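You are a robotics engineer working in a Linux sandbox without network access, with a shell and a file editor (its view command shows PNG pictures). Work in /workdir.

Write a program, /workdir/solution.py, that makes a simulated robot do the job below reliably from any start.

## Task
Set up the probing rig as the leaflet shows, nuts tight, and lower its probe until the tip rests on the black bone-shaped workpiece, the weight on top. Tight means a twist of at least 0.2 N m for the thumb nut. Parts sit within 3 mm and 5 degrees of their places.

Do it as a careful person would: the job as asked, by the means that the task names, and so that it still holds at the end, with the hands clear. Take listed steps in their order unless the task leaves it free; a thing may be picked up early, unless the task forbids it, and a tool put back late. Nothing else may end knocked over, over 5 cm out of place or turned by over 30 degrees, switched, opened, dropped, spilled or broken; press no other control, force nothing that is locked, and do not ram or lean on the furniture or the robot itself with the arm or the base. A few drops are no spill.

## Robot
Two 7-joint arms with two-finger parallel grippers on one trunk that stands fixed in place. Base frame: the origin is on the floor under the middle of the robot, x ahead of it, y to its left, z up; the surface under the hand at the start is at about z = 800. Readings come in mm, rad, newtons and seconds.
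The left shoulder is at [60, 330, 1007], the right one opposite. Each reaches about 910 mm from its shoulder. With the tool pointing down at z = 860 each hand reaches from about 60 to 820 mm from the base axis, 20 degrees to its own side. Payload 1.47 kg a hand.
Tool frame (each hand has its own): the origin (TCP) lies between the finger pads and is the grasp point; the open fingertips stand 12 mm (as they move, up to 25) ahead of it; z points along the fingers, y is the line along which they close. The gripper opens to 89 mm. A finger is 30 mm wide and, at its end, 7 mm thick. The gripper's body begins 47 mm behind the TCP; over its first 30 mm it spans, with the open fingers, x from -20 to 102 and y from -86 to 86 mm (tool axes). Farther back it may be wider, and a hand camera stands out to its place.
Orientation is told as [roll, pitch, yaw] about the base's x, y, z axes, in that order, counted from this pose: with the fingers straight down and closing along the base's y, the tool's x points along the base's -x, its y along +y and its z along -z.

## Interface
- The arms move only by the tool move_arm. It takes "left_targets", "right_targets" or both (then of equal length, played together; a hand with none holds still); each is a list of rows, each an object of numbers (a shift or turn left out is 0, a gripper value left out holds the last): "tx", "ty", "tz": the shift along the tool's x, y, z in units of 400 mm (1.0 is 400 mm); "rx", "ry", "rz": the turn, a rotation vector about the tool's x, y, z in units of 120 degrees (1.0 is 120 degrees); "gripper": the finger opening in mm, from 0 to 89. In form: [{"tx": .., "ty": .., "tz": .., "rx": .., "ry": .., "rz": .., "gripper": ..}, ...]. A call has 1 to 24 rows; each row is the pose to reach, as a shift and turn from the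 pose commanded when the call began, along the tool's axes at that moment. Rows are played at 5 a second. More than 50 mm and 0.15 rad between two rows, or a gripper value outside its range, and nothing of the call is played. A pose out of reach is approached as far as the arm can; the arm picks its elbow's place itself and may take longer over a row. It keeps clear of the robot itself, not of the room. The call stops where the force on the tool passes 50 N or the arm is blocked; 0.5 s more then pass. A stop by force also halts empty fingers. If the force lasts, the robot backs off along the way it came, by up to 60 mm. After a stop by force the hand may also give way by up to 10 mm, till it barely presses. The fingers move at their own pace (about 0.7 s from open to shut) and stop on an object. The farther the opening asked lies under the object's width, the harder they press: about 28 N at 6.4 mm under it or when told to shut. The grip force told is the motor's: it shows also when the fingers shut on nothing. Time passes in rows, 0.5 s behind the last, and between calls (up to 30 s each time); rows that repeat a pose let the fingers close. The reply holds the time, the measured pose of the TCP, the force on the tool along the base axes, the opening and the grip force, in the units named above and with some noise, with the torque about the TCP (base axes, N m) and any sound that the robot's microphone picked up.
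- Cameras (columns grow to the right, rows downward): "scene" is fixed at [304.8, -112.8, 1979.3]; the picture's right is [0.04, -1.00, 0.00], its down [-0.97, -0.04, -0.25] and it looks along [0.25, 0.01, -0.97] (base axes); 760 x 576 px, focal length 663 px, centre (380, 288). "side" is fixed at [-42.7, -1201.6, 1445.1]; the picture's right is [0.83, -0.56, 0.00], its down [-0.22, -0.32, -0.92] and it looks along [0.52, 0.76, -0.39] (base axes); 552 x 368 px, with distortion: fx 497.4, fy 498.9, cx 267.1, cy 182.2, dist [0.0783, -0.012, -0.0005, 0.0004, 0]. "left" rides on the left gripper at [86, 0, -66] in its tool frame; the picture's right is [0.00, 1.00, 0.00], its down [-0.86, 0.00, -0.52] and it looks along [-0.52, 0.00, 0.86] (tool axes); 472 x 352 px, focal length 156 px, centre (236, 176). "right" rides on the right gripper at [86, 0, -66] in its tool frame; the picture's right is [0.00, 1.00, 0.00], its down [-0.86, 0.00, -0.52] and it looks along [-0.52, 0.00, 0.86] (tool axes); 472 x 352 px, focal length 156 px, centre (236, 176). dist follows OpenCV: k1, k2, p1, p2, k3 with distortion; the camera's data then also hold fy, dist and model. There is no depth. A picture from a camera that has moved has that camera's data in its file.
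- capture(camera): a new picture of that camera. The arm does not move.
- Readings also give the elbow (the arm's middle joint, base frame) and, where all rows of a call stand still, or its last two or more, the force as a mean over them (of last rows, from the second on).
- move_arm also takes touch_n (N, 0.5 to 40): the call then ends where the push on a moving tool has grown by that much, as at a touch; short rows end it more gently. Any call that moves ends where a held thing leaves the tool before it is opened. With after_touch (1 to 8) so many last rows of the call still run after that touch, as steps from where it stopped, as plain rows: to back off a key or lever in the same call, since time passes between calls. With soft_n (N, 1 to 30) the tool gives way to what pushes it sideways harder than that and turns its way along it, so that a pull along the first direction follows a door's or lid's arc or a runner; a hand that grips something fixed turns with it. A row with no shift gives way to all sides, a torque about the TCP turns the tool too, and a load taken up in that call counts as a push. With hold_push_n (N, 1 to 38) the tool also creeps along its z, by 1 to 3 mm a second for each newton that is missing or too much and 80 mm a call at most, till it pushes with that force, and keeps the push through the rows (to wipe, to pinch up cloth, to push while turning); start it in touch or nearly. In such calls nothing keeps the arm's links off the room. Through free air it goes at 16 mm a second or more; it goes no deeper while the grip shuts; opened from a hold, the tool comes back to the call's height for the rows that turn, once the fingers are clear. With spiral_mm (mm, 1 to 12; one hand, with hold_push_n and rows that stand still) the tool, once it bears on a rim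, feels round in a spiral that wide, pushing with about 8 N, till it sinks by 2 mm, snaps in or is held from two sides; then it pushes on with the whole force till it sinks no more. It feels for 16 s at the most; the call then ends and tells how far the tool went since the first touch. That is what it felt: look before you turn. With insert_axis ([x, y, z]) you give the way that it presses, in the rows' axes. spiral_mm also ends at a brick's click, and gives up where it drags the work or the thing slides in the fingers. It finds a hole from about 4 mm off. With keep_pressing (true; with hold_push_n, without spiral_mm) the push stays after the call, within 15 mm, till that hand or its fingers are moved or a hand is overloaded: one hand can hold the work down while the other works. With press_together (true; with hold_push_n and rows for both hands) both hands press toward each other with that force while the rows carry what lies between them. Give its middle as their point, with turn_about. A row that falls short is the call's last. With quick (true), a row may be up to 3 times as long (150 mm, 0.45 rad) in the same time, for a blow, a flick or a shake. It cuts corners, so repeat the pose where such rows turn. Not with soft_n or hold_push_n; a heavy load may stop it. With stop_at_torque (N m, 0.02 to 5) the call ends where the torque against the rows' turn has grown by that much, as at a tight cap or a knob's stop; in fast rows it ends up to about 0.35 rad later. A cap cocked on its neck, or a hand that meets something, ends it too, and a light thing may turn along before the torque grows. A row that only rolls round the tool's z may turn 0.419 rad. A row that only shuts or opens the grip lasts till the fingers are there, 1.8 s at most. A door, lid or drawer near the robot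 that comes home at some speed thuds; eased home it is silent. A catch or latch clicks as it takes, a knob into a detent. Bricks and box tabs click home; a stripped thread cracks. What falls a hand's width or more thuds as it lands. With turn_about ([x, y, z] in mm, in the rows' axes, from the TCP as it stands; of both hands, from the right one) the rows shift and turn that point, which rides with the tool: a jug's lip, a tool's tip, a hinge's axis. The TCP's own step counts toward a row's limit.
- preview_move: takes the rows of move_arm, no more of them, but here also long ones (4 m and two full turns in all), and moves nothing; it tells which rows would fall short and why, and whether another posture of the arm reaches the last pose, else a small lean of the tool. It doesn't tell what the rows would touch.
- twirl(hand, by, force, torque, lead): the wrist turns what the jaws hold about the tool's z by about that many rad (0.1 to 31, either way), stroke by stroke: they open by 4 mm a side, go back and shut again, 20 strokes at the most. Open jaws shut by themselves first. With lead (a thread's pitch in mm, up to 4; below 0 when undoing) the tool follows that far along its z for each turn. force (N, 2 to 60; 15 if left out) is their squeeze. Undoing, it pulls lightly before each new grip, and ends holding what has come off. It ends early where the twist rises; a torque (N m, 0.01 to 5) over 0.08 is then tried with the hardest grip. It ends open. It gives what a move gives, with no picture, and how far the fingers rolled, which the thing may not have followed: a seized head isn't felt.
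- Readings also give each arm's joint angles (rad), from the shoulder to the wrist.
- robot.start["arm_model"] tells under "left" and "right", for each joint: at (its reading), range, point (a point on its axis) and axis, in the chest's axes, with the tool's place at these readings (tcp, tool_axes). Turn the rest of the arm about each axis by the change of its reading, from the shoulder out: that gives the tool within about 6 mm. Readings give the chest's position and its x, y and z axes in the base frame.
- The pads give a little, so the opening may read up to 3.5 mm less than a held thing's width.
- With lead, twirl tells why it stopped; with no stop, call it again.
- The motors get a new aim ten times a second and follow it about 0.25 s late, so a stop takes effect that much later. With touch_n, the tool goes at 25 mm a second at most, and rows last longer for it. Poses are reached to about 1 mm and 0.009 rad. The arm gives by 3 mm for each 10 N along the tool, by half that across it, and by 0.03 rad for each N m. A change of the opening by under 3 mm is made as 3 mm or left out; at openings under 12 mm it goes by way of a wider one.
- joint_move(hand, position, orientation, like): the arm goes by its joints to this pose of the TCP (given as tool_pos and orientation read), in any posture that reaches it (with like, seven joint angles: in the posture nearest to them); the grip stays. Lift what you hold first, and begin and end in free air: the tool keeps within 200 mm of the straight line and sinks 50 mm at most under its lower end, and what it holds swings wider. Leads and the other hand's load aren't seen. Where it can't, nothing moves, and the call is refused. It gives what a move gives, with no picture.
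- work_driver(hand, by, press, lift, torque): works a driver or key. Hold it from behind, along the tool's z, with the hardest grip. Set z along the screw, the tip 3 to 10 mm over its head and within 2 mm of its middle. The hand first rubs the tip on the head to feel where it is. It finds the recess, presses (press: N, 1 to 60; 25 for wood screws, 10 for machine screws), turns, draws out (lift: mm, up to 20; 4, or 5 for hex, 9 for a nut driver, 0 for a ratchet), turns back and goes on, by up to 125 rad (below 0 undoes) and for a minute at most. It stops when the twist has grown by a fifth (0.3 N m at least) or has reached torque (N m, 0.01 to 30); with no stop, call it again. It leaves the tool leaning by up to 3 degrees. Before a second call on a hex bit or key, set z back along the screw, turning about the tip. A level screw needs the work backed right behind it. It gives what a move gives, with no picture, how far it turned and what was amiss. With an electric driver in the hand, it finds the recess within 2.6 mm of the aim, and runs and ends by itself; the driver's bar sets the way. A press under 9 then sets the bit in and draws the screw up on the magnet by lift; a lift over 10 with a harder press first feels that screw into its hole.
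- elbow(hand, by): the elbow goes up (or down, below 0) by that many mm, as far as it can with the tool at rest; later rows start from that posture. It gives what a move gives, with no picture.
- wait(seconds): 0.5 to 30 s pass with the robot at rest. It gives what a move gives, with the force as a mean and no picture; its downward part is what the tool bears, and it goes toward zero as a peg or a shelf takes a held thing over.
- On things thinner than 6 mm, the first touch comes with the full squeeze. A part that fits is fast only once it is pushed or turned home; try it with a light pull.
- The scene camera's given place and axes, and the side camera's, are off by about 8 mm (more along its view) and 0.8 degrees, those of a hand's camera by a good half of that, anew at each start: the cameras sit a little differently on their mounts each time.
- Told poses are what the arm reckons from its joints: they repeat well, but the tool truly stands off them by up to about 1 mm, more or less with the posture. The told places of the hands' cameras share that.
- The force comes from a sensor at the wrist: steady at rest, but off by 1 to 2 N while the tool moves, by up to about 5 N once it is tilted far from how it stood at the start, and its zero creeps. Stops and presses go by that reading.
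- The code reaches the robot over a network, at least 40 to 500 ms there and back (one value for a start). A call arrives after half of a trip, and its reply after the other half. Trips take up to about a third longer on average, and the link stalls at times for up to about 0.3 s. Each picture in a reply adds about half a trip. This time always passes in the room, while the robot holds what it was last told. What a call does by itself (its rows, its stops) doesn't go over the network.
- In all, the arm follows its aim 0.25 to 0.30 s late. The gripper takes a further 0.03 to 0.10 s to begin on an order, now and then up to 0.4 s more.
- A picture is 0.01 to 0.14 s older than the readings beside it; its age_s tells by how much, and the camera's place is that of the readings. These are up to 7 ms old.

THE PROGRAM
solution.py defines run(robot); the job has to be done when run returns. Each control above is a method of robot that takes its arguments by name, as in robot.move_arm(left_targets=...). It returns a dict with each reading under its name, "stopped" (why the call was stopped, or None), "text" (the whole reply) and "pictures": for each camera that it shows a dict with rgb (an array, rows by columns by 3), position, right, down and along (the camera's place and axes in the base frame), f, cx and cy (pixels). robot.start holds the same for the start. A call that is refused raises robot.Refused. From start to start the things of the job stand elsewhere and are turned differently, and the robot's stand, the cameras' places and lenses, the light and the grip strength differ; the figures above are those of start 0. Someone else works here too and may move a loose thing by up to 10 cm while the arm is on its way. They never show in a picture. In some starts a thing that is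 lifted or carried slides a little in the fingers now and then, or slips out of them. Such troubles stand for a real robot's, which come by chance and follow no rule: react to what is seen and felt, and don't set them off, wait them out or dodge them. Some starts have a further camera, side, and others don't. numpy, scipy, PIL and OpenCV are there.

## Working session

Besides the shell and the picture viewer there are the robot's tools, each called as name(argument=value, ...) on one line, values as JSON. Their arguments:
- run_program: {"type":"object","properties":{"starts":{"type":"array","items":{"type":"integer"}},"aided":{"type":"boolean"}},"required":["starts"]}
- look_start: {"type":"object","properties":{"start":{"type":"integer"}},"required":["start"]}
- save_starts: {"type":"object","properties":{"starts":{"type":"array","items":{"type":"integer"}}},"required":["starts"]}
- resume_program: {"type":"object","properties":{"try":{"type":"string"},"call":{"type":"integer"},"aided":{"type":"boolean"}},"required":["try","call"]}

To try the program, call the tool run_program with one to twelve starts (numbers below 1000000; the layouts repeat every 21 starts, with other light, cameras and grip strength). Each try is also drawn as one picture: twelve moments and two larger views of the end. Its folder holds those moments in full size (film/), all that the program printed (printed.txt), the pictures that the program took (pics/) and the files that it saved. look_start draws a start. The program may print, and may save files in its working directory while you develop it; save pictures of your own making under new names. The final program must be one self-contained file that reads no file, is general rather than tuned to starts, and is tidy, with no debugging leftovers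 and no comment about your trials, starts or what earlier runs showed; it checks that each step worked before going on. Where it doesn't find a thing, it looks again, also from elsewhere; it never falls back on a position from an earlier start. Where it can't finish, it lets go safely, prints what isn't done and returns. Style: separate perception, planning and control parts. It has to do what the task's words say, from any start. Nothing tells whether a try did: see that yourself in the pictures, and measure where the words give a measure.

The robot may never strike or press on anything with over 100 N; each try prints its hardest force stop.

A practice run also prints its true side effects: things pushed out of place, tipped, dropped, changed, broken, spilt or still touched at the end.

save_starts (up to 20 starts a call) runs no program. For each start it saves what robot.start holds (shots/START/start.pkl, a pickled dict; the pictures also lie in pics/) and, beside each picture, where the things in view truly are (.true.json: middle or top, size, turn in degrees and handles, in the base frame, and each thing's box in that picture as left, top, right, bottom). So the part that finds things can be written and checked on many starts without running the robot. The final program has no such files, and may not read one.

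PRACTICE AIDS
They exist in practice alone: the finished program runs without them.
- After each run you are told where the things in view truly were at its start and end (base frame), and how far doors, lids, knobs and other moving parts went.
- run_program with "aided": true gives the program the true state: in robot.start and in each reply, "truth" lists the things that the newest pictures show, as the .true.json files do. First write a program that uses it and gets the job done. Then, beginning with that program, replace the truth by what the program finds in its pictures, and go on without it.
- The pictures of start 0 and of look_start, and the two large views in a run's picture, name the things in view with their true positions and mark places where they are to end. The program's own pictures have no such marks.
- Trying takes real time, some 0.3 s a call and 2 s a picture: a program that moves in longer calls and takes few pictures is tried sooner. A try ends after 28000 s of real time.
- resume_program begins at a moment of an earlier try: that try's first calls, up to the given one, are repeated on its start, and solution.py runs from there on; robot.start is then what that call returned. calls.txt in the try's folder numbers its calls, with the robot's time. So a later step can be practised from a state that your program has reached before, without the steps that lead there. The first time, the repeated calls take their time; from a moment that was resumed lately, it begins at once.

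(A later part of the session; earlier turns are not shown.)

```bash
cd /workdir && sed -n 381,720p src/c_perception.py
```

```text
    """Sets of rotations in which a part may be found, the likeliest set first."""
    def all_round(count, lean_axis, leans):
        count //= 1 + (shape.reversible and leans[0] != 1.0)
        span = np.pi if shape.reversible and leans[0] != 1.0 else 2 * np.pi
        return np.vstack([about("z", np.arange(count) * span / count) @ about(lean_axis, lean) for lean in leans])

    if not shape.round:
        return [all_round(120 if shape is BRIDGE else 48, "x", leans) for leans in ([0.0], [-0.6, 0.6], [-1.57, 1.57])]
    lying = all_round(60 if shape is PROBE else 36 if shape is COLUMN else 24, "y", [np.pi / 2])
    if shape is PROBE:
        return [np.eye(3)[None], lying]
    return [np.eye(3)[None], lying, all_round(16, "y", [1.0])] + [about("x", [np.pi])] * (shape in (BUSH, NUT))


def find_candidates(shape, views, ground, places, rotations, count):
    """Candidates for a part that rests at one of the places in about one of the rotations."""
    height = np.median(apply(resting_poses(shape, np.zeros((1, 3)), rotations), shape.anchor)[:, 2])
    poses = resting_poses(shape, likely_places(shape, views, places, height), rotations)
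    poses = poses[ground.headroom(apply(poses, shape.core[::3]), 0.0) > -7.0]
    if not len(poses):
        return []
    starts = 10 + 4 * count if len(rotations) == 1 or not shape.round else 50
    poses = poses[best_apart(shape, poses, score(shape, poses, views, wide=True), starts, 9.0)]
    poses, scores = climb(shape, poses, views, np.array([2.0] * 3 + [min(0.15, 4.0 / shape.size)] * 3))
    scores *= grounded(shape, poses, ground)
    return judged(shape, poses[best_apart(shape, poses, scores, count + 3, 12.0)], views, ground)


def judged(shape, poses, views, ground):
    """Parts fitted from these rough poses, each with how well the views bear it out."""
    fits = [refit_resting(shape, refine(shape, slide_along(shape, frame, views), views).pose, views, ground)
            for frame in poses]
    poses = np.array([found.pose for found in fits]).reshape(-1, 4, 4)
    scores = score(shape, poses, views) * grounded(shape, poses, ground)
    return [Part(shape, found.pose, float(np.sqrt(found.support * value))) for found, value in zip(fits, scores)]


class World:
    """What is known of the bench, the base and the parts.

    Parts are `loose` or `mounted`. A `missed` part was not seen again where it was, but its room stays barred until it
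    turns up; `decoys` looked like parts and were none; `unexplored` is room where anything may stand."""

    SURE, LIKELY, PRESENT = 0.52, 0.36, 0.3

    def __init__(self, scene):
        """Starts from the scene camera's picture, which shows the bench and the base roughly."""
        places = lattice(np.arange(450.0, 850.0, 6.0), np.arange(-250.0, 250.0, 6.0), [TABLE_LEVEL])
        self.bench = self._best(find_in_scene(BENCH, scene, places, np.radians(np.arange(-9.0, 9.1, 1.5))), "bench")
        self.bench[2, 3] = TABLE_LEVEL
        places = apply(self.bench, lattice(np.arange(-280.0, 60.0, 6.0), np.arange(-200.0, 200.0, 6.0), [0.0]))
        self.base = self._best(find_in_scene(BASE, scene, places, np.radians(np.arange(0.0, 180.0, 3.0))), "base")
        self.base[2, 3] = TABLE_LEVEL + BASE_THICKNESS
        self.trays = [self.bench @ pose([*place, 0.0]) for place in TRAY_PLACES]
        self.loose, self.missed, self.decoys = [], [], []
        self.mounted = {stud: pose(stud.place) for stud in STUDS}
        self.unexplored = [apply(self.bench, prism(TABLE_OUTLINE, 0.0, 85.0)),
                           apply(self.base, prism(BASE_OUTLINE, 0.0, STUD_HEIGHT)),
                           apply(self.trays[1], prism(circle(55.0, TUBE_PLACE), 0.0, TRAY_HEIGHT + PROBE.height))]

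    @staticmethod
    def _best(poses, name):
        if not poses:
            raise Setback(f"the {name} was not found")
        return poses[0]

    def plates(self):
        return [Part(BOARD, self.bench), Part(PLATE, self.bench), Part(BASE, raised(self.base, -BASE_THICKNESS)),
                *(Part(TRAY, tray) for tray in self.trays)]

    def holders(self):
        return [Part(shape, tray @ pose([*place, TRAY_HEIGHT])) for tray, holders in zip(self.trays, TRAY_HOLDERS)
                for shape, place in holders]

    def things(self, *without):
        """All that stands on the plates and the table, but for the given loose parts or steps' parts."""
        return (self.holders() + [part for part in self.loose if part not in without]
                + [Part(step.shape, self.base @ local) for step, local in self.mounted.items() if step not in without])

    def ground(self, things=()):
        return Terrain(TABLE_LEVEL, [piece for part in [*self.plates(), *things] for piece in part.pieces()])

    def terrain(self, *without):
        parts = self.plates() + self.things(*without) + self.missed
        return Terrain(TABLE_LEVEL, [piece for part in parts for piece in part.pieces()]
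                       + [apply(self.bench, piece) for piece in BENCH_CLUTTER] + self.unexplored)

    @contextlib.contextmanager
    def unsure_of(self, outline, step):
        """Bars a stretch of the table for a while, and the places where a tall part may stand unseen."""
        self.unexplored = [prism(outline, TABLE_LEVEL, TABLE_LEVEL + 85.0), *Part(step.shape, self.goal(step)).pieces()]
        if self.lacking(PROBE):
            stands = [self.probe_in_tube().pose] + ([self.goal(step)] if step.shape is PROBE else [])
            self.unexplored += [apply(stand, prism(circle(40.0), 0.0, PROBE.height)) for stand in stands]
        try:
            yield
        finally:
            self.unexplored = []

    def table_points(self, side, area):
        """Points over a stretch of the bench's left (0) or right (1) side, given by its ranges of x and y."""
        return apply(self.bench, lattice(*(np.arange(*span, 4.0) for span in area), [0.0]) * [1, 1 - 2 * side, 1])

    def probe_in_tube(self):
        return Part(PROBE, self.trays[1] @ pose([*TUBE_PLACE, TRAY_HEIGHT]))

    def miss(self, part):
        self.loose = [other for other in self.loose if other is not part]
        self.missed.append(part)

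    def mask(self, views, without=None, load=None):
        """Prepares views for looking at one thing: the others hide what is behind them, and their edges do not count."""
        plates = [] if without is BASE else self.plates() + [Part(BASE_PRINT, self.base)]
        things = self.things(without)
        for view in views:
            view.hide_behind(things + ([Part(load.shape, view.tool @ load.pose)] if load else []), plates)

    def lacking(self, shape):
        """How many parts of this shape are neither mounted nor known to lie about."""
        return sum(step.shape is shape and step not in self.mounted for step in STEPS) - len(self.at_hand(shape))

    def at_hand(self, shape):
        return [part for part in self.loose if part.shape is shape]

    def doubtful(self):
        """The loose parts that were seen only from afar, and either not clearly or not standing upright."""
        return [part for part in self.loose if not part.examined and (part.support < self.SURE or tilt(part.pose) > 0.05)]

    def in_the_way(self, step):
        """The loose parts that lie where a step's part is to go."""
        footprint = Terrain(0.0, Part(step.shape, self.goal(step)).pieces())
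        return [part for part in self.loose if footprint.height(part.skin, 3.0).max() > 0.0]

    def lying_over(self, part):
        """The other loose parts that this one would lift with it."""
        footprint = Terrain(np.inf, part.pieces())
        return [other for other in self.loose
                if other is not part and np.sum(other.skin[:, 2] > footprint.height(other.skin) - 2.0) > 4]

    def review(self, step, views, spot, reach):
        """Finds anew what lies within reach of a spot, at a time when the given step is due."""
        if apart(self.base[:3, 3], spot) < reach + BASE.size and not self.follow_base(views):
            self.search_base(views)
        for side, tray in enumerate(self.trays):
            if apart(tray[:3, 3], spot) < reach + TRAY.size:
                self.follow_tray(side, views)
        for part in [part for part in self.loose if apart(part.centre, spot) < reach]:
            if not self.follow_part(part, views):
                self.miss(part)
        on_place = None
        if step not in self.mounted and self.lacking(step.shape) and apart(self.goal(step)[:3, 3], spot) < reach:
            on_place = self.find_on_place(step, views)
        points = spot + lattice(*[spaced(-reach, reach, 4.0)] * 2, [0.0])
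        for shape in PART_SHAPES:
            rival = on_place.support + 0.1 if on_place and shape is step.shape else 0.0
            self.search(shape, views, points[apart(points, spot) <= reach], max(self.LIKELY, rival))
        if on_place and on_place.support > self.PRESENT and self.lacking(step.shape):
            self.loose.append(Part(step.shape, on_place.pose, examined=True))
        for part in self.loose:
            part.examined |= apart(part.centre, spot) < 40.0
            if step not in self.mounted and part.shape is step.shape and self.in_place(step, part.pose):
                self.loose = [other for other in self.loose if other is not part]
                self.mounted[step] = inverse(self.base) @ part.pose
        self.clear_missed(step, views)

    def clear_missed(self, step, views):
        """Frees the room of missed parts that have turned up, are plainly gone or would bar the step that is due."""
        present = self.loose + [Part(step.shape, self.goal(step))]
        self.missed = [part for part in self.missed if self.lacking(part.shape) and not self.gone([part], views)
                       and not any(overlap(part, other) for other in present)]

    def search(self, shape, views, points, least=LIKELY, on_top=False):
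        """Looks for the lacking parts of one shape over these points of the table, and notes those found.

        They are taken to rest on the table or a plate or, with `on_top`, also on other things."""
        if not self.lacking(shape):
            return
        ground = self.ground(self.things() if on_top else ())
        places = np.c_[points[:, :2], ground.height(points, 4.5)]
        earlier = [part.pose for part in self.missed if part.shape is shape and apart(points, part.centre).min() < 10.0]
        candidates = []

        def add(parts, prior):
            for part in parts:
                part.support += prior - 0.12 * sum(overlap(part, decoy) for decoy in self.decoys if decoy.shape is shape)
                candidates.append(part)

        self.mask(views)
        add(judged(shape, earlier, views, ground), 0.04)
        for rank, rotations in enumerate(attitudes(shape)):
            if self.lacking(shape):
                self.mask(views)
                add(find_candidates(shape, views, ground, places, rotations, self.lacking(shape)), -0.015 * rank ** 1.5)
                self._accept(candidates, max(least, self.SURE))
        self._accept(candidates, least)

    def _accept(self, candidates, least):
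        for part in sorted(candidates, key=lambda candidate: -candidate.support):
            if (part.support >= least and self.lacking(part.shape)
                    and not any(overlap(part, other) for other in self.loose + self.things()[len(self.holders()):])):
                self.loose.append(part)

    def follow_base(self, views, load=None):
        """Refits the base, which shifts at a touch; tells whether the views bear it out."""
        found = self._fit_base(self.base, views, load)
        if found.support > 0.4:
            self.base = found.pose
        return found.support > 0.4

    def search_base(self, views, load=None):
        """Looks for the base round the place where it stood; tells whether it was found."""
        for view in views:
            view.hide_behind([Part(load.shape, view.tool @ load.pose)] if load else [])
        poses = around(raised(self.base, -BASE_THICKNESS), BASE.anchor, 126.0, 6.0, np.arange(-1.6, 1.6, 0.05))
        poses = poses[best_apart(BASE, poses, score(BASE, poses, views, wide=True), 6, 12.0, 0.1)]
        poses = raised(climb(BASE, poses, views, np.array([3.0, 3.0, 0.0, 0.0, 0.0, 0.025]))[0], BASE_THICKNESS)
        fits = [self._fit_base(frame @ pose(np.zeros(3), about("z", angle)), views, load)
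                for frame in poses for angle in (0.0, np.pi)]
        best = max(fits, key=lambda found: found.support)
        if best.support > 0.4:
            self.base = best.pose
        return best.support > 0.4

    def _fit_base(self, frame, views, load):
        known, self.base = self.base, frame
        self.mask(views, BASE, load)
        self.base = known
        return fit(BASE_PRINT, frame, views, leeway(2.0, turned=0.015), play=0.4,
                   extras=[Part(BASE, pose(-BASE_THICKNESS * UP))])

    def follow_tray(self, side, views):
        """Looks for a tray that the views should show and do not; what lies on it goes along with it."""
        for view in views:
            view.hide_behind([])
        before = self.trays[side]
        staying = fit(TRAY, before, views, leeway(2.0, turned=0.01))
        if staying.seen < 400.0 or staying.support > 0.45:
            return
        found = find_plate(TRAY, views, before, 104.0, 0.5)
        if found.seen > 400.0 and found.support > staying.support + 0.2:
            self.trays[side] = found.pose
            for part in self.loose:
                if np.all(np.abs(apply(inverse(before), part.centre)[:2]) < TRAY_OUTLINE.max(0)):
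                    part.pose = found.pose @ inverse(before) @ part.pose
                    part.support, part.examined = self.LIKELY, False

    def follow_part(self, part, views):
        """Refits a loose part; tells whether the views show it there rather than some way off or not at all."""
        self.mask(views, part)
        shape, ground = part.shape, self.ground()
        found = refit_resting(shape, part.pose, views, ground)
        rivals = around(found.pose, shape.anchor, 15.0, 1.5, np.array([0.0, -4.0, 4.0, -8.0, 8.0]) / shape.size)
        merits = score(shape, rivals, views)
        if merits.max() > 1.3 * score(shape, found.pose[None], views)[0] + 0.03:
            found = refit_resting(shape, rivals[merits.argmax()], views, ground)
        if found.support < 0.22 or apart(apply(found.pose, shape.anchor), part.centre) > 6.0:
            return False
        part.pose = found.pose
        return True

    def gone(self, parts, views):
        """Those of the parts that the views should show and do not."""
        self.mask(views)
        fits = {part: fit(part.shape, part.pose, views, leeway(2.0, 2.0, 0.02, 0.02)) for part in parts
                if min(np.linalg.norm(part.centre - view.eye) for view in views) < 220.0}
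        return [part for part, found in fits.items() if found.seen > 80.0 and found.support < 0.12]

    def fit_mounted(self, step, frame, views, spread, load=None):
        self.mask(views, step, load)
        return fit(step.shape, frame, views, spread, floor=apply(self.base, step.place)[2] + step.sunk - 1.0)

    def find_on_place(self, step, views):
        """Fits a step's part anywhere on its way down into its place."""
        self.mask(views, step)
        heights = np.arange(0.0, step.stroke + 3.0, 1.0)
        poses = raised(self.goal(step), heights)
        merits = score(step.shape, poses, views) * np.where(heights < step.thread + 1.5, 1.1, 1.0)
        wobble = 0.5 / step.shape.size
        return self.fit_mounted(step, poses[merits.argmax()], views, leeway(0.8 * step.play, 1.0, wobble * step.play, wobble / 2))

    def in_place(self, step, frame):
        """Whether a step's part sits where it belongs in this pose or, if it is screwed, anywhere on its thread."""
        goal, shape = self.goal(step), step.shape
        goal = raised(goal, np.clip(frame[2, 3] - goal[2, 3], 0.0, step.thread))
        askew = tilt(frame) if shape.round else gap(frame, goal)[1]
        off = (apply(frame, shape.anchor) - apply(goal, shape.anchor)) / np.sqrt([step.play, step.play, 1.0])
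        return np.linalg.norm(off) < 2.7 and askew < 0.08

    def follow_mates(self, step, views, load):
        """Refits the parts that a step's part goes onto."""
        for mate in step.mates:
            if mate not in STUDS:
                spread = leeway(0.5 * mate.play, 0.3, 0.003 * mate.play ** 1.5, 0.005)
                found = self.fit_mounted(mate, self.base @ self.mounted[mate], views, spread, load)
                self.mounted[mate] = inverse(self.base) @ found.pose

    def goal(self, step):
        """Where a step's part is to go, given how its mates really stand."""
        frame = pose(step.place)
        if step.mates:
            tops = [mate.shape.height * UP for mate in step.mates]
            planned = np.array([mate.place + top for mate, top in zip(step.mates, tops)])
            real = np.array([apply(self.mounted[mate], top) for mate, top in zip(step.mates, tops)])
            turned = np.arctan2(*(real[-1] - real[0] + [1e-3, 0.0, 0.0])[1::-1])
            frame = pose(step.place + np.mean(real - planned, 0) * [1.0, 1.0, 0.0], about("z", turned))
        return self.base @ frame

    def follow_load(self, load, views, lifted_along):
        """The pose in which a held part now sits in the tool's frame.

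        The grasp tells its place better than a picture does, so that place stands unless the views plainly show that
        the part has swung or slid between the pads: against the way it was lifted, downwards, or in between."""
        for view in views:
            view.hide_behind([], self.plates() + self.things() + [Part(BASE_PRINT, self.base)])
        pads = np.array([0.0, 0.0, finger_reach(views[-1].opening) - 8.0])
        moves = lattice(np.arange(-3.0, 3.1, 1.0), [0.0], np.arange(-3.0, 18.1, 0.75), [0.0], np.arange(-6, 7) * 0.04, [0.0])
        prior = np.exp(-np.abs(moves) @ [0.06, 0.0, 0.005, 0.0, 1.2, 0.0])
        unmoved = np.all(np.abs(moves) <= [1.1, 0.0, 1.6, 0.0, 0.01, 0.0], axis=1)
        slopes = [np.arctan2(-up[0], -up[2]) for up in (lifted_along, views[-1].tool[2, :3])]
        views = [view.from_tool() for view in views]
        options, staying = [], 0.0
        for axes in about("y", spaced(min(slopes), max(slopes), 0.6)):
            poses = twisted(load.pose, moves @ np.kron(np.eye(2), axes).T, pads)
            merits = score(load.shape, poses, views) * prior
            options.append((merits.max(), poses[merits.argmax()], axes))
            staying = max(staying, merits[unmoved].max())
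        merit, frame, axes = max(options, key=lambda option: option[0])
        if merit < 1.2 * staying + 0.02:
            return load.pose
        spread = np.array([0.4, 0.2, 1.5, 0.003, 0.01, 0.003])
        return fit(load.shape, frame, views, spread, (1.5, 1.2, 1.0, 0.8, 0.8), 0.0, axes).pose
```

```bash
cd /workdir && sed -n 1,260p src/d_planning.py
```

```text
# ======================================================================================================================
# Planning
# ======================================================================================================================

# A price, then the room beside and under the fingers, then the room beside and under the rest of the hand.
CLEARANCES = ((3.0, 1.5, 1.2, 6.0, 4.0), (1.0, 3.0, 1.2, 9.0, 7.0), (0.4, 4.5, 1.2, 13.5, 11.0), (0.2, 6.0, 1.2, 19.5, 16.0),
              (0.0, 6.0, 3.0, 19.5, 16.0))
PICK_GAP, RELEASE_GAP = 12.0, 9.0
SCREWING_REACH, LONGEST_DRAG = 672.0, 42.0

# Small turns about the tool's x and y, with a price, by which the hand may stand askew where nothing better is in reach.
SQUARE = [(0.0, 0.0, 0.0)]
PICK_SKEWS = SQUARE + [(side * angle, 0.0, 0.7 + 8.0 * angle) for side in (-1, 1) for angle in (0.05, 0.1, 0.2, 0.4, 0.6)]
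NUT_SKEWS = SQUARE + [(*(angle * way), 90.0 * angle) for angle in (0.025, 0.05) for way in circle(1.0, count=8)]


class Arm:
    """The kinematics of one arm, worked out for many postures at once."""

    def __init__(self, start, hand):
        model = start["arm_model"][hand]
        chest = pose(start["chest position"], rotation_from_axes(start["chest axes"]))
        self.zero = np.array(model["at"])
        self.low, self.high = np.transpose(model["range"]) + [[0.06], [-0.06]]
        self.low[3] = 0.55
        self.points, self.axes = apply(chest, model["point"]), unit(np.array(model["axis"]) @ chest[:3, :3].T)
        self.tool = chest @ pose(model["tcp"], rotation_from_axes(model["tool_axes"]))
        self.shoulder = self.points[0]
        self.roll_sense = np.sign(self.axes[6] @ self.tool[:3, 2])
        self.pillars = np.array([self.shoulder, chest[:3, 3], self.shoulder * [1.0, -1.0, 1.0]])
        self.crosses = np.cross(np.eye(3), self.axes[:, None])

    def forward(self, joints):
        """The tool's poses, and a point on each joint's axis with that axis."""
        change = (joints - self.zero)[..., None, None]
        spins = np.eye(3) + np.sin(change) * self.crosses + (1 - np.cos(change)) * (self.crosses @ self.crosses)
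        rotation, shift, points, axes = np.tile(np.eye(3), (len(joints), 1, 1)), 0.0, [], []
        for k in range(7):
            points.append(rotation @ self.points[k] + shift)
            axes.append(rotation @ self.axes[k])
            rotation = rotation @ spins[:, k]
            shift = points[k] - rotation @ self.points[k]
        return pose(shift, rotation) @ self.tool, np.stack(points, 1), np.stack(axes, 1)

    def solve(self, tools, near=None):
        """Postures for the tool poses, and how awkward each is (infinite where there is none)."""
        joints = self._guess(tools) if near is None else np.tile(near, (len(tools), 1)) if near.ndim == 1 else near
        steps = 24 if near is None else 12
        for step in range(steps + 1):
            reached, points, axes = self.forward(joints)
            error = np.c_[(tools[:, :3, 3] - reached[:, :3, 3]) / 300,
                          np.cross(reached[:, :3, :3], tools[:, :3, :3], axis=1).sum(2) / 2]
            if step == steps:
                break
            effect = np.concatenate([np.cross(axes, reached[:, None, :3, 3] - points) / 300, axes], 2)
            effect[:, 2] *= 0.5
            pull = -joints * [0, 0, 1.0, 0, 0.05, 0, 0] * (near is None and step < steps - 8)
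            wanted = error - np.einsum("nji,nj->ni", effect, pull)
            damping = np.eye(6) * (2e-4 + 0.02 * np.sum(error ** 2, 1))[:, None, None]
            change = pull + (effect @ np.linalg.solve(np.swapaxes(effect, 1, 2) @ effect + damping, wanted[..., None]))[..., 0]
            change[:, 2] *= 0.5
            joints = joints + change * np.minimum(1.0, 0.5 / (np.abs(change).max(1, keepdims=True) + 1e-9))
            if near is None:
                joints[:, 6] = (joints[:, 6] + np.pi) % (2 * np.pi) - np.pi
            joints[:, :6] = np.clip(joints[:, :6], self.low[:6], self.high[:6])
        size = np.abs(joints)
        awkward = (5.0 * np.maximum(1.05 - joints[:, 3], 0.0) + 5.0 * np.maximum(joints[:, 3] - 2.75, 0.0)
                   + 0.12 * size[:, 6] + 3.0 * np.maximum(size[:, 6] - 2.5, 0.0) + 0.5 * size[:, 2]
                   + 0.4 * size[:, 4] * np.exp(-joints[:, 5] ** 2) + 3.0 * np.maximum(size[:, 4] - 2.2, 0.0))
        parallel = np.sum(reached[:, :3, :3] * tools[:, :3, :3], (1, 2)) > 2.9
        exact = parallel & (np.linalg.norm(error, axis=1) < 3e-3) & (size[:, 6] < self.high[6])
        return joints, np.where(exact & self._clear_of_robot(points), awkward, np.inf)

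    def _clear_of_robot(self, points):
        """Whether forearm and wrist keep away from the arm's own foot, the trunk and the other arm's foot."""
        spine = np.stack([points[:, 3], (points[:, 3] + points[:, 5]) / 2, points[:, 5], points[:, 6]], 1)
        room = apart(spine[:, :, None], self.pillars) - [170.0, 150.0, 220.0]
        room[..., 0] += np.maximum(spine[..., 2] - self.shoulder[2] - 60.0, 0.0) * 2.0
        return room.min((1, 2)) > 0.0

    def _guess(self, tools):
        outward = tools[:, :3, 3] - 200.0 * tools[:, :3, 2] - self.shoulder
        joints = np.tile([0.0, 0.2, 0.0, 1.8, 0.0, 1.0, 0.0], (len(tools), 1))
        joints[:, 0] = np.sign(self.axes[0, 2]) * np.arctan2(outward[:, 1], outward[:, 0])
        reached = self.forward(joints)[0]
        rest = np.swapaxes(swing(reached[:, :3, 2], tools[:, :3, 2]) @ reached[:, :3, :3], 1, 2) @ tools[:, :3, :3]
        joints[:, 6] = self.roll_sense * heading(rest)
        return joints

    def forearm(self, joints):
        """Points under the wrist and the forearm."""
        points = self.forward(joints)[1]
        spine = points[:, 5:6] + np.array([0.0, 0.15, 0.3, 0.5])[:, None] * (points[:, 3:4] - points[:, 5:6])
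        rim = np.vstack([at_height(circle(60.0, count=8), -45.0), [[0.0, 0.0, -70.0]]])
        return (spine[:, :, None] + rim).reshape(len(joints), -1, 3)


@functools.cache
def hand_skin(opening):
    """Points on the fingers and on the rest of the hand, in the tool's frame."""
    return np.float32(box_skin(finger_boxes(opening), 6.5)), np.float32(box_skin(housing_boxes(opening), 13.0))


def crowding(terrain, tools, opening):
    """A cost for how near the hand comes to things at each pose; infinite where it would touch."""
    fingers, housing = hand_skin(round(opening))
    cost, left = np.full(len(tools), np.inf), np.arange(len(tools))
    tools = np.float32(tools)
    left = left[terrain.headroom(apply(tools, np.vstack([fingers[::9], housing[::9]])), 1.5) > 0.0]
    fingers, housing = apply(tools[left], fingers), apply(tools[left], housing)
    clear = np.arange(len(left))
    for price, finger_margin, finger_room, housing_margin, housing_room in CLEARANCES:
        clear = clear[terrain.headroom(fingers[clear], finger_margin) > finger_room]
        clear = clear[terrain.headroom(housing[clear], housing_margin) > housing_room]
        cost[left[clear]] = price
    return cost


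def travel_room(terrain, tools, opening, load=()):
    """How far the hand and its load stay above the things round them."""
    points = np.vstack([*(skin[::2] for skin in hand_skin(round(opening))), np.reshape(load, (-1, 3))])
    return terrain.headroom(apply(tools, points), 19.5)


def plan_route(arm, terrain, start, goal, opening, load=()):
    """Postures to pass through, the last being the goal, so that straight moves of the joints stay clear."""
    def clear(route, wanted):
        path = np.vstack([np.linspace(a, b, int(np.abs(b - a).max() / 0.02) + 2)
                          for a, b in itertools.pairwise([start] + route)])
        tools = arm.forward(path)[0]
        room = np.minimum(travel_room(terrain, tools, opening, load), terrain.headroom(arm.forearm(path), 19.5))
        from_ends = np.minimum(*(np.linalg.norm(tools[:, :3, 3] - tools[k, :3, 3], axis=1) for k in (0, -1)))
        return np.all(room > np.minimum(min(room[0], room[-1], 12.0) - 4.0 + 0.2 * from_ends, wanted))

    @functools.cache
    def lifted(end, height):
        joints = (start, goal)[end]
        tool = arm.forward(joints[None])[0]
        inward = unit((arm.shoulder - tool[0, :3, 3]) * [1, 1, 0])
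        postures, costs = arm.solve(shifted(tool, height * UP + np.outer([0.0, 0.4, 0.8, 1.3], height * inward)), joints)
        return [postures[np.argmax(costs < 3.0)]] if height and np.any(costs < 3.0) else []

    folded = [np.r_[joints[0], -0.4, 0.0, 1.75, joints[4:]] for joints in (start, goal)]
    heights = sorted(itertools.product((0.0, 50.0, 100.0, 170.0, 250.0), repeat=2), key=sum)
    for wanted, middle, (leave, arrive) in itertools.product((35.0, 15.0), ([], folded), heights):
        route = lifted(0, leave) + middle + lifted(1, arrive) + [goal]
        if clear(route, wanted):
            return route
    raise Setback("there is no clear way for the arm")


def plan_view(arm, terrain, target, facing, distance, lean, opening, load=()):
    """A tool pose and posture from which the hand's camera sees the target well, or None."""
    options = lattice(np.radians([0, -20, 20, -45, 45, -75, 75, -110, 110]), np.radians([0, 12, 24, 36, -10]),
                      [0.0, 30.0, 60.0, 100.0, 150.0])
    rotations = tool_rotation(facing + options[:, 0], lean + options[:, 1])
    offsets = CAMERA_PLACE + np.outer(distance + options[:, 2], [-0.34, 0.0, 0.94])
    tools = pose(target - np.einsum("nij,nj->ni", rotations, offsets), rotations)
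    free = np.flatnonzero(travel_room(terrain, tools, opening, load) > 15.0)
    if not len(free):
        return None
    joints, costs = arm.solve(tools[free])
    costs = 0.5 * costs + np.abs(options[free]) @ [1.0, 1.5, 0.015]
    costs[terrain.headroom(arm.forearm(joints), 19.5) < 20.0] = np.inf
    best = np.argmin(costs)
    return (tools[free[best]], joints[best]) if np.isfinite(costs[best]) else None


def plan_perch(arm, terrain, tool, joints, least, opening, load=()):
    """The lowest pose and posture, at least so far over a tool pose, that the arm can travel to and from."""
    options = lattice(least + np.arange(0.0, 160.0, 12.0), [0.0, 6.0, 14.0, 28.0, 50.0])
    inward = unit((arm.shoulder - tool[:3, 3]) * [1, 1, 0])
    tools = shifted(tool, np.outer(options[:, 0], UP) + np.outer(options[:, 1], inward))
    postures, costs = arm.solve(tools, joints)
    costs = 0.3 * costs + options @ [0.02, 0.1]
    costs[travel_room(terrain, tools, opening, load) < 12.0] = np.inf
    if not np.isfinite(costs.min()):
        raise Setback("there is no room for the hand over the place")
    return tools[costs.argmin()], postures[costs.argmin()]


class Grasps:
    """The ways to hold a shape: tool poses in its frame, with pinch points, widths and costs."""

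    def __init__(self, shape):
        self.shape = shape
        rows = []
        for grip in shape.grips:
            facings = [grip.angle] if shape.round else [grip.angle, grip.angle + np.pi]
            leans = np.radians(np.arange(-175.0, 181.0, 5.0))
            for lean in leans[np.abs(leans) <= grip.most_lean]:
                for tool, height, cost in self._pad_places(grip, lean):
                    rows += [(pose([*grip.place, 0.0], about("z", facing)) @ tool, [*grip.place, height], grip.width,
                              grip.price + cost) for facing in facings]
        self.tools, self.pinches, self.widths, self.costs = (np.array(column) for column in zip(*rows))
        self.axial = (self.tools[:, 2, 2] < -0.999) & (apart(self.tools[:, :3, 3], np.zeros(3)) < 0.5)

    def _pad_places(self, grip, lean):
        """Places of the pads on the grip's line, each with the height of the contact and a cost for a weak hold."""
        tip, rotation = finger_reach(grip.width), tool_rotation(0.0, lean)
        side = 1.0 if lean >= 0.0 else -1.0
        corners = np.array([[-15.0, 0.0, tip], [15.0, 0.0, tip]]) @ rotation.T
        line = at_height(np.zeros((1, 2)), 0.0) + np.outer(np.arange(grip.low + 0.5, grip.high), UP)
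        centred = np.max(side * (corners[:, 0] - (tip - 9.0) * rotation[0, 2]))
        reaches = [centred] + [reach for reach in (4.4, 9.0) if self.shape.round and reach < centred - 2.0]
        for reach in reaches:
            for level in np.arange(grip.low - 28.3, grip.high, 2.0 if grip.high - grip.low < 30.0 else 3.0):
                tool = pose([side * (reach - np.max(side * corners[:, 0])), 0.0, level - corners[:, 2].min()], rotation)
                x, _, z = apply(inverse(tool), line).T
                inset = np.clip(np.minimum(15.0 - np.abs(x), np.minimum(tip - z, z - tip + 26.0)), 0.0, 5.0)
                if inset.sum() > 11.0 and apply(inverse(tool), self.shape.skin)[:, 2].min() > -38.0:
                    height = inset @ line[:, 2] / inset.sum()
                    lever = np.linalg.norm(np.r_[grip.place, height] - self.shape.anchor)
                    yield tool, height, (20.0 + 0.4 * lever) / inset.sum() + 0.03 * abs(reach - centred)


grasps_of = functools.cache(Grasps)


def same_poses(shape, frame):
    """The poses in which a shape takes up the same room."""
    if not shape.round:
        return frame @ pose(np.zeros(3), about("z", [0.0, np.pi][:1 + shape.reversible]))
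    across = unit(np.cross(UP, frame[:3, 2]) + [0.0, 1e-4, 0.0])
    across = unit(across - (across @ frame[:3, 2]) * frame[:3, 2])
    frame = pose(frame[:3, 3], np.stack([np.cross(across, frame[:3, 2]), across, frame[:3, 2]], 1))
    if abs(frame[2, 2]) > 0.9:
        rolls = np.arange(0.0, 360.0, 15.0)
    else:
        rolls = np.add.outer([0.0, 180.0], [0.0, -5.0, 5.0, -15.0, 15.0, -30.0, 30.0]).ravel()
    poses = frame @ pose(np.zeros(3), about("z", np.radians(rolls)))
    if shape.reversible and frame[2, 2] < 0.9:
        poses = np.vstack([poses, poses @ pose(shape.height * UP, about("x", np.pi))])
    return poses


@dataclass
class Stance:
    """How the hand stands at a part: the part's pose, the tool's pose and the arm's posture."""

    part: np.ndarray
    tool: np.ndarray
    joints: np.ndarray


class Station:
    """A place where a part rests or is to go, with the cost of each grasp there for each arm.

    `depth` is how far the part has to go straight up to be free, and `gap` how much wider than the part the fingers
    open. `axial` allows only grasps from which the part can be screwed; tool poses near `shunned` ones cost more."""

    def __init__(self, shape, frame, arms, terrain, depth, gap, skews=SQUARE, axial=False, shunned=()):
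        self.frame, self.arms, self.terrain, self.depth, self.gap = frame, arms, terrain, depth, gap
        self.grasps = grasps = grasps_of(shape)
        skews, parts = np.array(skews), same_poses(shape, frame)
        pinches = np.einsum("gij,gj->gi", inverse(grasps.tools)[:, :3], np.c_[grasps.pinches, np.ones(len(grasps.costs))])
        spins = turn(np.c_[skews[:, :2], np.zeros(len(skews))])
        askew = pose(pinches[:, None] - np.einsum("sij,gj->gsi", spins, pinches), spins)
        self.parts = np.repeat(parts, len(skews), axis=0)
        self.tools = np.float32(parts)[None, :, None] @ np.float32(grasps.tools[:, None] @ askew)[:, None]
```

```bash
cd /workdir && sed -n 261,510p src/d_planning.py
```

```text
        self.tools = self.tools.reshape(len(grasps.costs), -1, 4, 4)
        self.prices = self._first_sift() + np.tile(skews[:, 2], len(parts))
        self.prices[axial & ~grasps.axial] = np.inf
        for tool in shunned:
            self.prices += 1.5 * ((np.linalg.norm(self.tools[..., :3, 3] - tool[:3, 3], axis=-1) < 15.0)
                                  & (np.sum(self.tools[..., :3, :3] * tool[:3, :3], (-1, -2)) > 2.8))
        self.floor = self.prices.min(1)
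        self.costs = np.full((len(arms), len(grasps.costs)), np.nan)
        self.stances = {}

    def _first_sift(self):
        """A price for the hand's lean, or infinity where one of its outermost corners would plainly hit something."""
        leans = np.arccos(np.clip(-self.tools[..., 2, 2], -1.0, 1.0))
        camera_low = np.maximum(-self.tools[..., 2, 0], 0.0)
        prices = np.where((leans < 1.7) & (camera_low < 0.8), 0.8 * leans + 1.5 * camera_low ** 2, np.inf)
        for width in np.unique(self.grasps.widths):
            boxes = finger_boxes(width)[::3] + housing_boxes(width + self.gap)[:6]
            corners = np.float32(np.vstack([lattice(x, y, z[1:]) for x, y, z in boxes]))
            chosen = np.isfinite(prices) & (self.grasps.widths == width)[:, None]
            prices[chosen] += np.where(self.terrain.headroom(apply(self.tools[chosen], corners), 1.5) > 1.2, 0.0, np.inf)
        return prices

    def rate(self, grasps):
        """The costs of these grasps here, for each arm."""
        fresh = grasps[np.isnan(self.costs[0, grasps])]
        self.costs[:, fresh] = np.inf
        rows, options = np.nonzero(np.isfinite(self.prices[fresh]))
        rows = fresh[rows]
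        tools, prices = np.float64(self.tools[rows, options]), self.prices[rows, options]
        for width in np.unique(self.grasps.widths[rows]):
            same = self.grasps.widths[rows] == width
            prices[same] += np.maximum(*(crowding(self.terrain, tools[same], width + gap) for gap in (0.0, self.gap)))
        for number, arm in enumerate(self.arms):
            wrists = tools[:, :3, 3] - 247.0 * tools[:, :3, 2]
            near = np.flatnonzero(np.isfinite(prices) & (np.linalg.norm(wrists - arm.shoulder, axis=1) < 730.0))
            if not len(near):
                continue
            joints, awkward = arm.solve(tools[near])
            awkward = np.maximum(awkward, arm.solve(raised(tools[near], max(self.depth + 8.0, 30.0)), joints)[1])
            awkward[self.terrain.headroom(arm.forearm(joints), 19.5) < 10.0] = np.inf
            for k, posture, cost in zip(near, joints, prices[near] + 0.5 * awkward):
                if cost < self.costs[number, rows[k]]:
                    self.costs[number, rows[k]] = cost
                    self.stances[number, rows[k]] = Stance(self.parts[options[k]], tools[k], posture)
        return self.costs[:, grasps]


@dataclass
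class Move:
    """One arm takes a part from one station to another in one grasp."""

    cost: float
    arm: int
    grasp: int
    source: Station
    target: Station

    @property
    def pick(self):
        return self.source.stances[self.arm, self.grasp]

    @property
    def place(self):
        return self.target.stances[self.arm, self.grasp]

    @property
    def width(self):
        return self.source.grasps.widths[self.grasp]

    @property
    def hold(self):
        """The part's pose in the tool's frame."""
        return inverse(self.source.grasps.tools[self.grasp])

    def placing(self, frame, hold):
        """The tool's pose that sets the part, held as it now is, in a new frame of the target."""
        askew = self.hold @ inverse(self.place.part) @ self.place.tool
        return frame @ inverse(self.target.frame) @ self.place.part @ inverse(hold) @ askew


def plan_move(source, target, limit=np.inf):
    """The cheapest move between two stations that costs less than `limit`, or None."""
    grasps = source.grasps
    floor = grasps.costs + source.floor + target.floor
    order = np.argsort(floor)
    best = None
    for batch in np.array_split(order, len(order) // 24 + 1):
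        batch = batch[floor[batch] + 0.3 < limit]
        if not len(batch):
            break
        batch = batch[np.isfinite(source.rate(batch).min(0))]
        costs = grasps.costs[batch] + source.rate(batch) + target.rate(batch)
        if len(batch) and costs.min() < limit:
            arm, k = np.unravel_index(costs.argmin(), costs.shape)
            limit = costs.min()
            best = Move(limit, int(arm), int(batch[k]), source, target)
    return best


def free_spots(bench, terrain, arms, near, size, count=3):
    """Roomy spots on the table, within easy reach and not far from a point."""
    points = apply(bench, lattice(np.arange(-290.0, 100.0, 15.0), np.arange(-510.0, 560.0, 15.0), [0.0]))
    rooms = np.zeros(len(points))
    for radius in np.arange(12.0, 200.0, 12.0):
        rings = points[:, None] + at_height(circle(radius, count=int(radius / 2) + 6), 0.0)
        rooms[(rooms == radius - 12.0) & (terrain.height(rings, 7.5).max(1) <= TABLE_LEVEL + 0.5)] = radius
    arm = min(arms, key=lambda one: np.linalg.norm(one.shoulder - near))
    reach = np.linalg.norm((points - arm.shoulder)[:, :2], axis=1)
    costs = np.abs(reach - 420.0) / 100 + np.linalg.norm(points - near, axis=1) / 250 - np.minimum(rooms, size + 100.0) / 35
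    costs[(rooms < size + 15.0) | (reach < 230.0)] = np.inf
    spots = []
    while len(spots) < count and np.isfinite(costs.min()):
        spots.append(points[costs.argmin()])
        costs[np.linalg.norm(points - spots[-1], axis=1) < 110.0] = np.inf
    return spots


def rest_stations(shape, spots, arms, terrain, lying):
    """Stations where a part can be stood or laid on the table."""
    if shape.round:
        count = 6 if shape.reversible else 12
        rotations = about("z", np.arange(count) * np.pi / 6) @ about("y", np.pi / 2) if lying else np.eye(3)[None]
    else:
        rotations = about("z", np.arange(4 if shape.reversible else 8) * np.pi / 4)
    if not spots or (lying and shape not in (DOWEL, COLUMN, BALL, BUSH, NUT, PROBE)) or (shape is PROBE and not lying):
        return []
    return [Station(shape, frame, arms, terrain, 0.0, RELEASE_GAP) for frame in resting_poses(shape, np.array(spots), rotations)]


def plan_transfer(source, goal, rests):
    """The first move on the cheapest way to the goal: straight there, or by way of one or two rests on the table.

    `rests(lying)` gives the stations at which the part can be stood or laid down."""
    rest_price, dear = 3.0, 14.0
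    best = plan_move(source, goal, dear)
    limit = best.cost if best else 3 * dear
    onward = {}
    for lying in (False, True):
        if limit < (rest_price + 2.5) * (1 + lying) and not (lying and not onward):
            break
        standing = dict(onward)
        for rest in rests(lying):
            first = plan_move(source, rest, min(dear, limit - rest_price - 1.0))
            if lying and first is None:
                continue
            ways = [(goal, 0.0)] + [(station, cost + rest_price) for station, cost in standing.items()]
            onward[rest] = np.inf
            for station, cost in ways:
                move = plan_move(rest, station, min(dear, onward[rest] - cost, limit - cost - rest_price))
                onward[rest] = move.cost + cost if move else onward[rest]
            if first and first.cost + rest_price + onward[rest] < limit:
                best, limit = first, first.cost + rest_price + onward[rest]
    return best


class Planner:
    """Chooses which part to take next, with which arm and how."""

    def __init__(self, world, arms):
        self.world, self.arms, self.shunned = world, arms, []

    def next_move(self, step):
        """A part and a move that bring the step nearer, and whether the move ends in the step's place."""
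        world = self.world
        in_the_way = world.in_the_way(step)
        for other in in_the_way:
            if other.shape is not step.shape and (move := self._aside(other)):
                return other, move, False
        parts = sorted(world.at_hand(step.shape),
                       key=lambda part: (part not in in_the_way, abs(part.pose[2, 2]) < 0.95, -part.support))
        for part in parts:
            if not world.lying_over(part) and (way := self._towards(step, part, world.terrain(part))):
                return part, *way
        for other in (other for part in parts for other in world.lying_over(part)):
            if move := self._aside(other):
                return other, move, False
        for part, other in itertools.product(parts, world.loose):
            nearness = min(apart(other.centre, point) for point in (part.centre, world.goal(step)[:3, 3]))
            if (other is not part and nearness < part.shape.size + other.shape.size + 90.0
                    and self._towards(step, part, world.terrain(part, other)) and (move := self._aside(other))):
                return other, move, False
        raise Setback(f"there is no way to take the {step.shape.name}", parts[0].centre)

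    def cut_short(self, move):
        """The move changed so that the held part goes to a rest on the table, or else back to where it came from."""
        shape = move.source.grasps.shape
        rests = self._rests(Part(shape, move.source.frame), self.world.terrain())
        for lying in (False, True):
            costs = {rest: rest.rate(np.array([move.grasp]))[move.arm, 0] for rest in rests(lying)}
            if costs and np.isfinite(min(costs.values())):
                return Move(move.cost, move.arm, move.grasp, move.source, min(costs, key=costs.get))
        return Move(move.cost, move.arm, move.grasp, move.source, move.source)

    def screwing(self, step):
        """A move on the spot that tells how to hold a step's nut on its seat."""
        seat = self._goal(step, self.world.terrain(step))
        move = plan_move(seat, seat)
        if move is None:
            raise Setback(f"there is no way to turn the {step.shape.name}")
        return move

    def drawing_near(self):
        """A move that drags the base by a stud that is too far off for its nut to be turned, or None."""
        world = self.world
        ways = {stud: min(((arm.shoulder - world.goal(stud)[:3, 3]) * [1.0, 1.0, 0.0] for arm in self.arms), key=np.linalg.norm)
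                for stud in STUDS}
        stud = max(STUDS, key=lambda stud: np.linalg.norm(ways[stud]))
        length = min(np.linalg.norm(ways[stud]) - SCREWING_REACH, LONGEST_DRAG)
        if length < 15.0:
            return None
        rim = apply(world.base, at_height(walk(BASE_OUTLINE, 5.0)[0], 0.0))
        beside = Terrain(0.0, [piece for part in world.plates() + world.loose if part.shape is not BASE for piece in part.pieces()])
        shifts = unit(ways[stud]) @ about("z", [0.0, -0.3, 0.3, -0.6, 0.6]) * length
        for shift in [*shifts, *(0.6 * shifts)]:
            if beside.height(rim + shift, 3.0).max() == 0.0:
                return plan_move(*(Station(STUD, frame, self.arms, world.terrain(stud), 0.0, 2 * PICK_GAP)
                                   for frame in (world.goal(stud), shifted(world.goal(stud), shift))))
        return None

    def _towards(self, step, part, terrain):
        goal, rests = self._goal(step, terrain), self._rests(part, terrain)
        for source in self._sources(part, terrain):
            if move := plan_transfer(source, goal, rests):
                return move, move.target is goal
        return None

    def _aside(self, part):
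        terrain = self.world.terrain(part)
        rests = self._rests(part, terrain)
        for source, lying in itertools.product(self._sources(part, terrain), (False, True)):
            if moves := [move for rest in rests(lying) if (move := plan_move(source, rest))]:
                return min(moves, key=lambda move: move.cost)
        return None

    def _sources(self, part, terrain):
        depth = max(0.0, -terrain.headroom(part.skin, 9.0))
        for skews in (SQUARE, PICK_SKEWS):
            yield Station(part.shape, part.pose, self.arms, terrain, depth, PICK_GAP, skews, shunned=self.shunned)

    def _goal(self, step, terrain):
        return Station(step.shape, self.world.goal(step), self.arms, terrain, step.stroke, RELEASE_GAP,
                       NUT_SKEWS if step.thread else SQUARE, step.thread > 0.0, self.shunned)

    def _rests(self, part, terrain):
        spots = functools.cache(lambda: free_spots(self.world.bench, terrain, self.arms, part.centre, part.shape.size))
        return functools.cache(lambda lying: rest_stations(part.shape, spots(), self.arms, terrain, lying))
```

```bash
cd /workdir && cat src/e_control.py
```

```text
# ======================================================================================================================
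# Control
# ======================================================================================================================

ROLL_RANGE, NUT_OPENING = 2.6, 38.0
SIDEWAYS_GIVE = 0.15


class Hand:
    """One arm with its gripper and camera; `load` is the part that it holds, told in the tool's frame."""

    def __init__(self, robot, name):
        self.robot, self.name, self.reply = robot, name, robot.start
        self.arm = Arm(robot.start, name)
        self.aim = self.tool
        self.mount = inverse(self.tool) @ told_camera(robot.start["pictures"][name])
        self.seat = np.eye(4)
        self.load, self.load_width = None, 0.0
        self.rest = pose([300.0, np.sign(self.arm.shoulder[1]) * 480.0, 1080.0], tool_rotation(0.0))

    def read(self, quantity):
        return np.array(self.reply[f"{self.name}_{quantity}"], float)

    @property
    def tool(self):
        return pose(self.read("tool_pos"), rotation_from_reading(self.read("orientation")))

    @property
    def joints(self):
        return self.read("joint angles")

    @property
    def rolled(self):
        """How far the wrist has turned the tool about its z from the middle of its range."""
        return self.arm.roll_sense * self.joints[6]

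    @property
    def opening(self):
        return float(self.read("width"))

    @property
    def load_skin(self):
        return self.load.skin[::3] if self.load else ()

    def call(self, control, aim, **arguments):
        """Makes a call, keeping track of the commanded pose and the load; tells why the call stopped early, if it did."""
        self.reply = getattr(self.robot, control)(**arguments)
        stopped = self.reply["stopped"]
        distance, angle = gap(aim, self.tool)
        self.aim = self.tool if stopped or distance > 2.5 or angle > 0.025 else aim
        if self.load and (self.opening < self.load_width - 5.0 or "left the tool" in str(stopped)):
            load, self.load = self.load, None
            self.wait(1.5)
            if self.opening > 3.0:
                self.load, self.load_width = load, self.opening
            raise Setback(f"the {load.shape.name} slipped", apply(self.tool, load.centre))
        return stopped

    def play(self, poses, opening=None, **options):
        rows = []
        for step in inverse(self.aim) @ np.array(poses):
            values = np.r_[step[:3, 3] / 400.0, turn_vector(step[:3, :3]) / np.radians(120.0)]
            rows.append(dict(zip(("tx", "ty", "tz", "rx", "ry", "rz"), values.tolist())))
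            if opening is not None:
                rows[-1]["gripper"] = float(np.clip(opening, 0.0, 89.0))
        return self.call("move_arm", poses[-1], **{f"{self.name}_targets": rows}, **options)

    def wait(self, seconds=0.5):
        self.call("wait", self.aim, seconds=seconds)

    def grip(self, opening):
        self.play([self.aim] * 2, opening)

    def line(self, target, step=25.0, **options):
        """Moves straight to a pose, in rows of about `step` mm."""
        distance, angle = gap(self.aim, target)
        count = int(np.clip(np.ceil(max(distance / step, angle / 0.1)), 1, 24))
        return self.play(between(self.aim, target, np.arange(1, count + 1) / count), **options)

    def feel(self, target, force=4.0, step=2.0):
        """Moves straight to a pose until something resists; tells whether something did."""
        legs = int(gap(self.aim, target)[0] // (24 * step)) + 1
        return any(self.line(leg, step, touch_n=force) for leg in between(self.aim, target, np.arange(1, legs + 1) / legs))

    def glide(self, target, force=8.0):
        """Moves straight to a pose through what should be free air."""
        if self.feel(target, force, 5.0):
            raise Setback("the hand met something on its way")

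    def roll(self, angle, shift=np.zeros(3), step=0.3, **options):
        """Turns about the tool's own axis, with a small shift on the way."""
        count = int(max(abs(angle) / step, np.linalg.norm(shift) / 2.0)) + 1
        shares = np.arange(1, count + 1) / count
        return self.play(shifted(self.aim @ pose(np.zeros(3), about("z", shares * angle)), np.outer(shares, shift)), **options)

    def swing(self, joints, tool=None):
        """Goes by the joints to a posture, in as many legs as the arm takes."""
        tool = self.arm.forward(joints[None])[0][0] if tool is None else tool
        change = np.abs(joints - self.joints).max()
        if change < 2.0:
            try:
                if self.call("joint_move", tool, hand=self.name, position=tool[:3, 3].tolist(),
                             orientation=reading_from_rotation(tool[:3, :3]).tolist(), like=joints.tolist()):
                    raise Setback("the arm was stopped on its way", self.tool[:3, 3])
                return
            except self.robot.Refused:
                if change < 0.4:
                    raise
        self.swing((self.joints + joints) / 2)
        if np.abs(joints - self.joints).max() > 0.9 * change:
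            raise Setback("the arm did not take the posture that it was to")
        self.swing(joints, tool)

    def travel(self, terrain, tool, joints):
        """Goes through free air to a pose in the given posture."""
        for posture in plan_route(self.arm, terrain, self.joints, joints, self.opening, self.load_skin)[:-1]:
            self.swing(posture)
        self.swing(joints, tool)

    def hover(self, terrain, stance, height):
        """Travels to a place at least so far over a stance."""
        self.travel(terrain, *plan_perch(self.arm, terrain, stance.tool, stance.joints, height, self.opening, self.load_skin))

    def rise(self, terrain, height=0.0):
        """Goes up by at least `height` and until the arm is free to travel, straight for as long as it can."""
        start = self.aim
        perch = plan_perch(self.arm, terrain, start, self.joints, height, self.opening, self.load_skin)[0]
        ladder = raised(start, np.linspace(0.0, perch[2, 3] - start[2, 3], 9))
        reached = np.sum(np.cumprod(np.isfinite(self.arm.solve(ladder[1:], self.joints)[1])))
        for target in (ladder[reached], perch):
            if gap(self.aim, target)[0] > 3.0:
                self.glide(target, 12.0)

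    def park(self, terrain):
        if gap(self.tool, self.rest)[0] > 20.0:
            self.travel(terrain, self.rest, self.arm.solve(self.rest[None])[0][0])

    def look(self):
        self.wait()
        picture = self.robot.capture(camera=self.name)["pictures"][self.name]
        return View(picture, self.tool @ self.mount, self.seat, self.tool, self.opening)

    def look_from(self, terrain, target, vantages):
        """Views of a point from each (turn from straight ahead, distance, lean) that the arm can get to."""
        views = []
        for turned, distance, lean in vantages:
            facing = np.arctan2(*(target - self.arm.shoulder)[1::-1]) + turned
            vantage = plan_view(self.arm, terrain, target, facing, distance, lean, self.opening, self.load_skin)
            if vantage is not None:
                self.travel(terrain, *vantage)
                views.append(self.look())
        return views

    def lift_to_clear(self, tool, top):
        """How far over this pose the tool has to be for the fingers to pass over the height `top`."""
        return max(0.0, top + 6.0 - apply(tool, hand_skin(round(self.opening))[0])[:, 2].min())

    def take(self, load, width):
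        """Shuts the fingers on a part that is this wide between them; tells whether they hold it."""
        self.grip(0.0)
        if width - 5.0 < self.opening < width + 3.0:
            self.load, self.load_width = load, self.opening
        return self.load is not None

    def loosen(self):
        """Opens fingers that are shut on anything but a load."""
        if not self.load and (self.read("grasp_force") > 4.0 or self.opening < 3.0):
            self.grip(self.opening + 2.5 + RELEASE_GAP)

    def let_go(self):
        """Opens the fingers and takes them up past the part that they held."""
        top = apply(self.tool, self.load.skin)[:, 2].max()
        self.load = None
        self.grip(self.opening + 2.5 + RELEASE_GAP)
        self.glide(raised(self.aim, self.lift_to_clear(self.tool, top)))

    def set_down(self):
        """Lowers the load onto whatever is under it, and lets it go."""
        lowest = apply(self.tool, self.load.skin)[:, 2].min()
        self.feel(raised(self.aim, min(-3.0, TABLE_LEVEL - lowest - 10.0)), 2.5, 1.5)
        self.let_go()

    def slide_home(self, target, stroke):
        """Lowers the load until it bottoms, feeling round for the opening where it lands on a rim."""
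        def short():
            return self.tool[2, 3] - target[2, 3]

        for _ in range(3):
            self.feel(raised(self.aim, target[2, 3] - 3.5 - self.aim[2, 3]))
            before = short()
            if before < 2.5:
                return
            self.play([self.aim] * 2, hold_push_n=10.0, spiral_mm=4.0, insert_axis=(target[:3, :3].T @ -UP).tolist())
            self.line(raised(self.aim, 4.0))
            self.aim = self.tool
            self.feel(raised(self.aim, -6.0))
            if before - short() < 1.5:
                break
        if short() > min(stroke - 3.0, 10.0):
            raise Setback(f"the {self.load.shape.name} did not go home")

    def screw(self, angle):
        """Turns a gripped nut along its thread; tells whether it came to a stop."""
        return self.roll(angle, -angle / (2 * np.pi) * THREAD_PITCH * UP, stop_at_torque=0.12)

    def run_down(self, seat, thread):
        """Turns the nut between the open fingers down to its seat, stroke by stroke; `seat` is the tool's place there."""
        sink = ROLL_RANGE / np.pi * THREAD_PITCH
        for _ in range(int(thread / sink) + 3):
            self.roll(-ROLL_RANGE - self.rolled, seat + sink * UP - self.aim[:3, 3], 0.38)
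            self.grip(0.0)
            if abs(self.opening - 2 * NUT.radius) > 5.0:
                raise Setback("the fingers did not close on the nut")
            stopped = self.screw(2 * ROLL_RANGE)
            self.grip(NUT_OPENING)
            if stopped:
                return

    def wring(self, top):
        """Presses the shut fingertips on a nut's top and turns, which gives more twist than their grip on its rim does.

        `top` is the tool's place when they touch the seated nut. Gives the twist that the nut bore."""
        self.roll(-self.rolled, step=0.38)
        self.glide(pose(top + 10.0 * UP, self.aim[:3, :3]))
        self.wait()
        idle_force, idle_torque = self.read("contact_force"), self.read("wrist_torque")
        if not self.feel(raised(self.aim, -14.0)) or self.tool[2, 3] - top[2] > 3.0:
            raise Setback("the nut is not on its seat")
        self.play([self.aim] * 10, hold_push_n=38.0)
        twist = 0.0
        for _ in range(5):
            pushed = (self.read("contact_force") - idle_force) * [1.0, 1.0, 0.0]
            self.roll(0.12, SIDEWAYS_GIVE * pushed, 0.07, hold_push_n=38.0)
            twist = max(twist, (idle_torque - self.read("wrist_torque")) @ self.tool[:3, 2])
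        for _ in range(5):
            if self.tool[2, 3] < top[2] + 8.0:
                self.line(raised(self.aim, 15.0), 5.0)
        return twist
```

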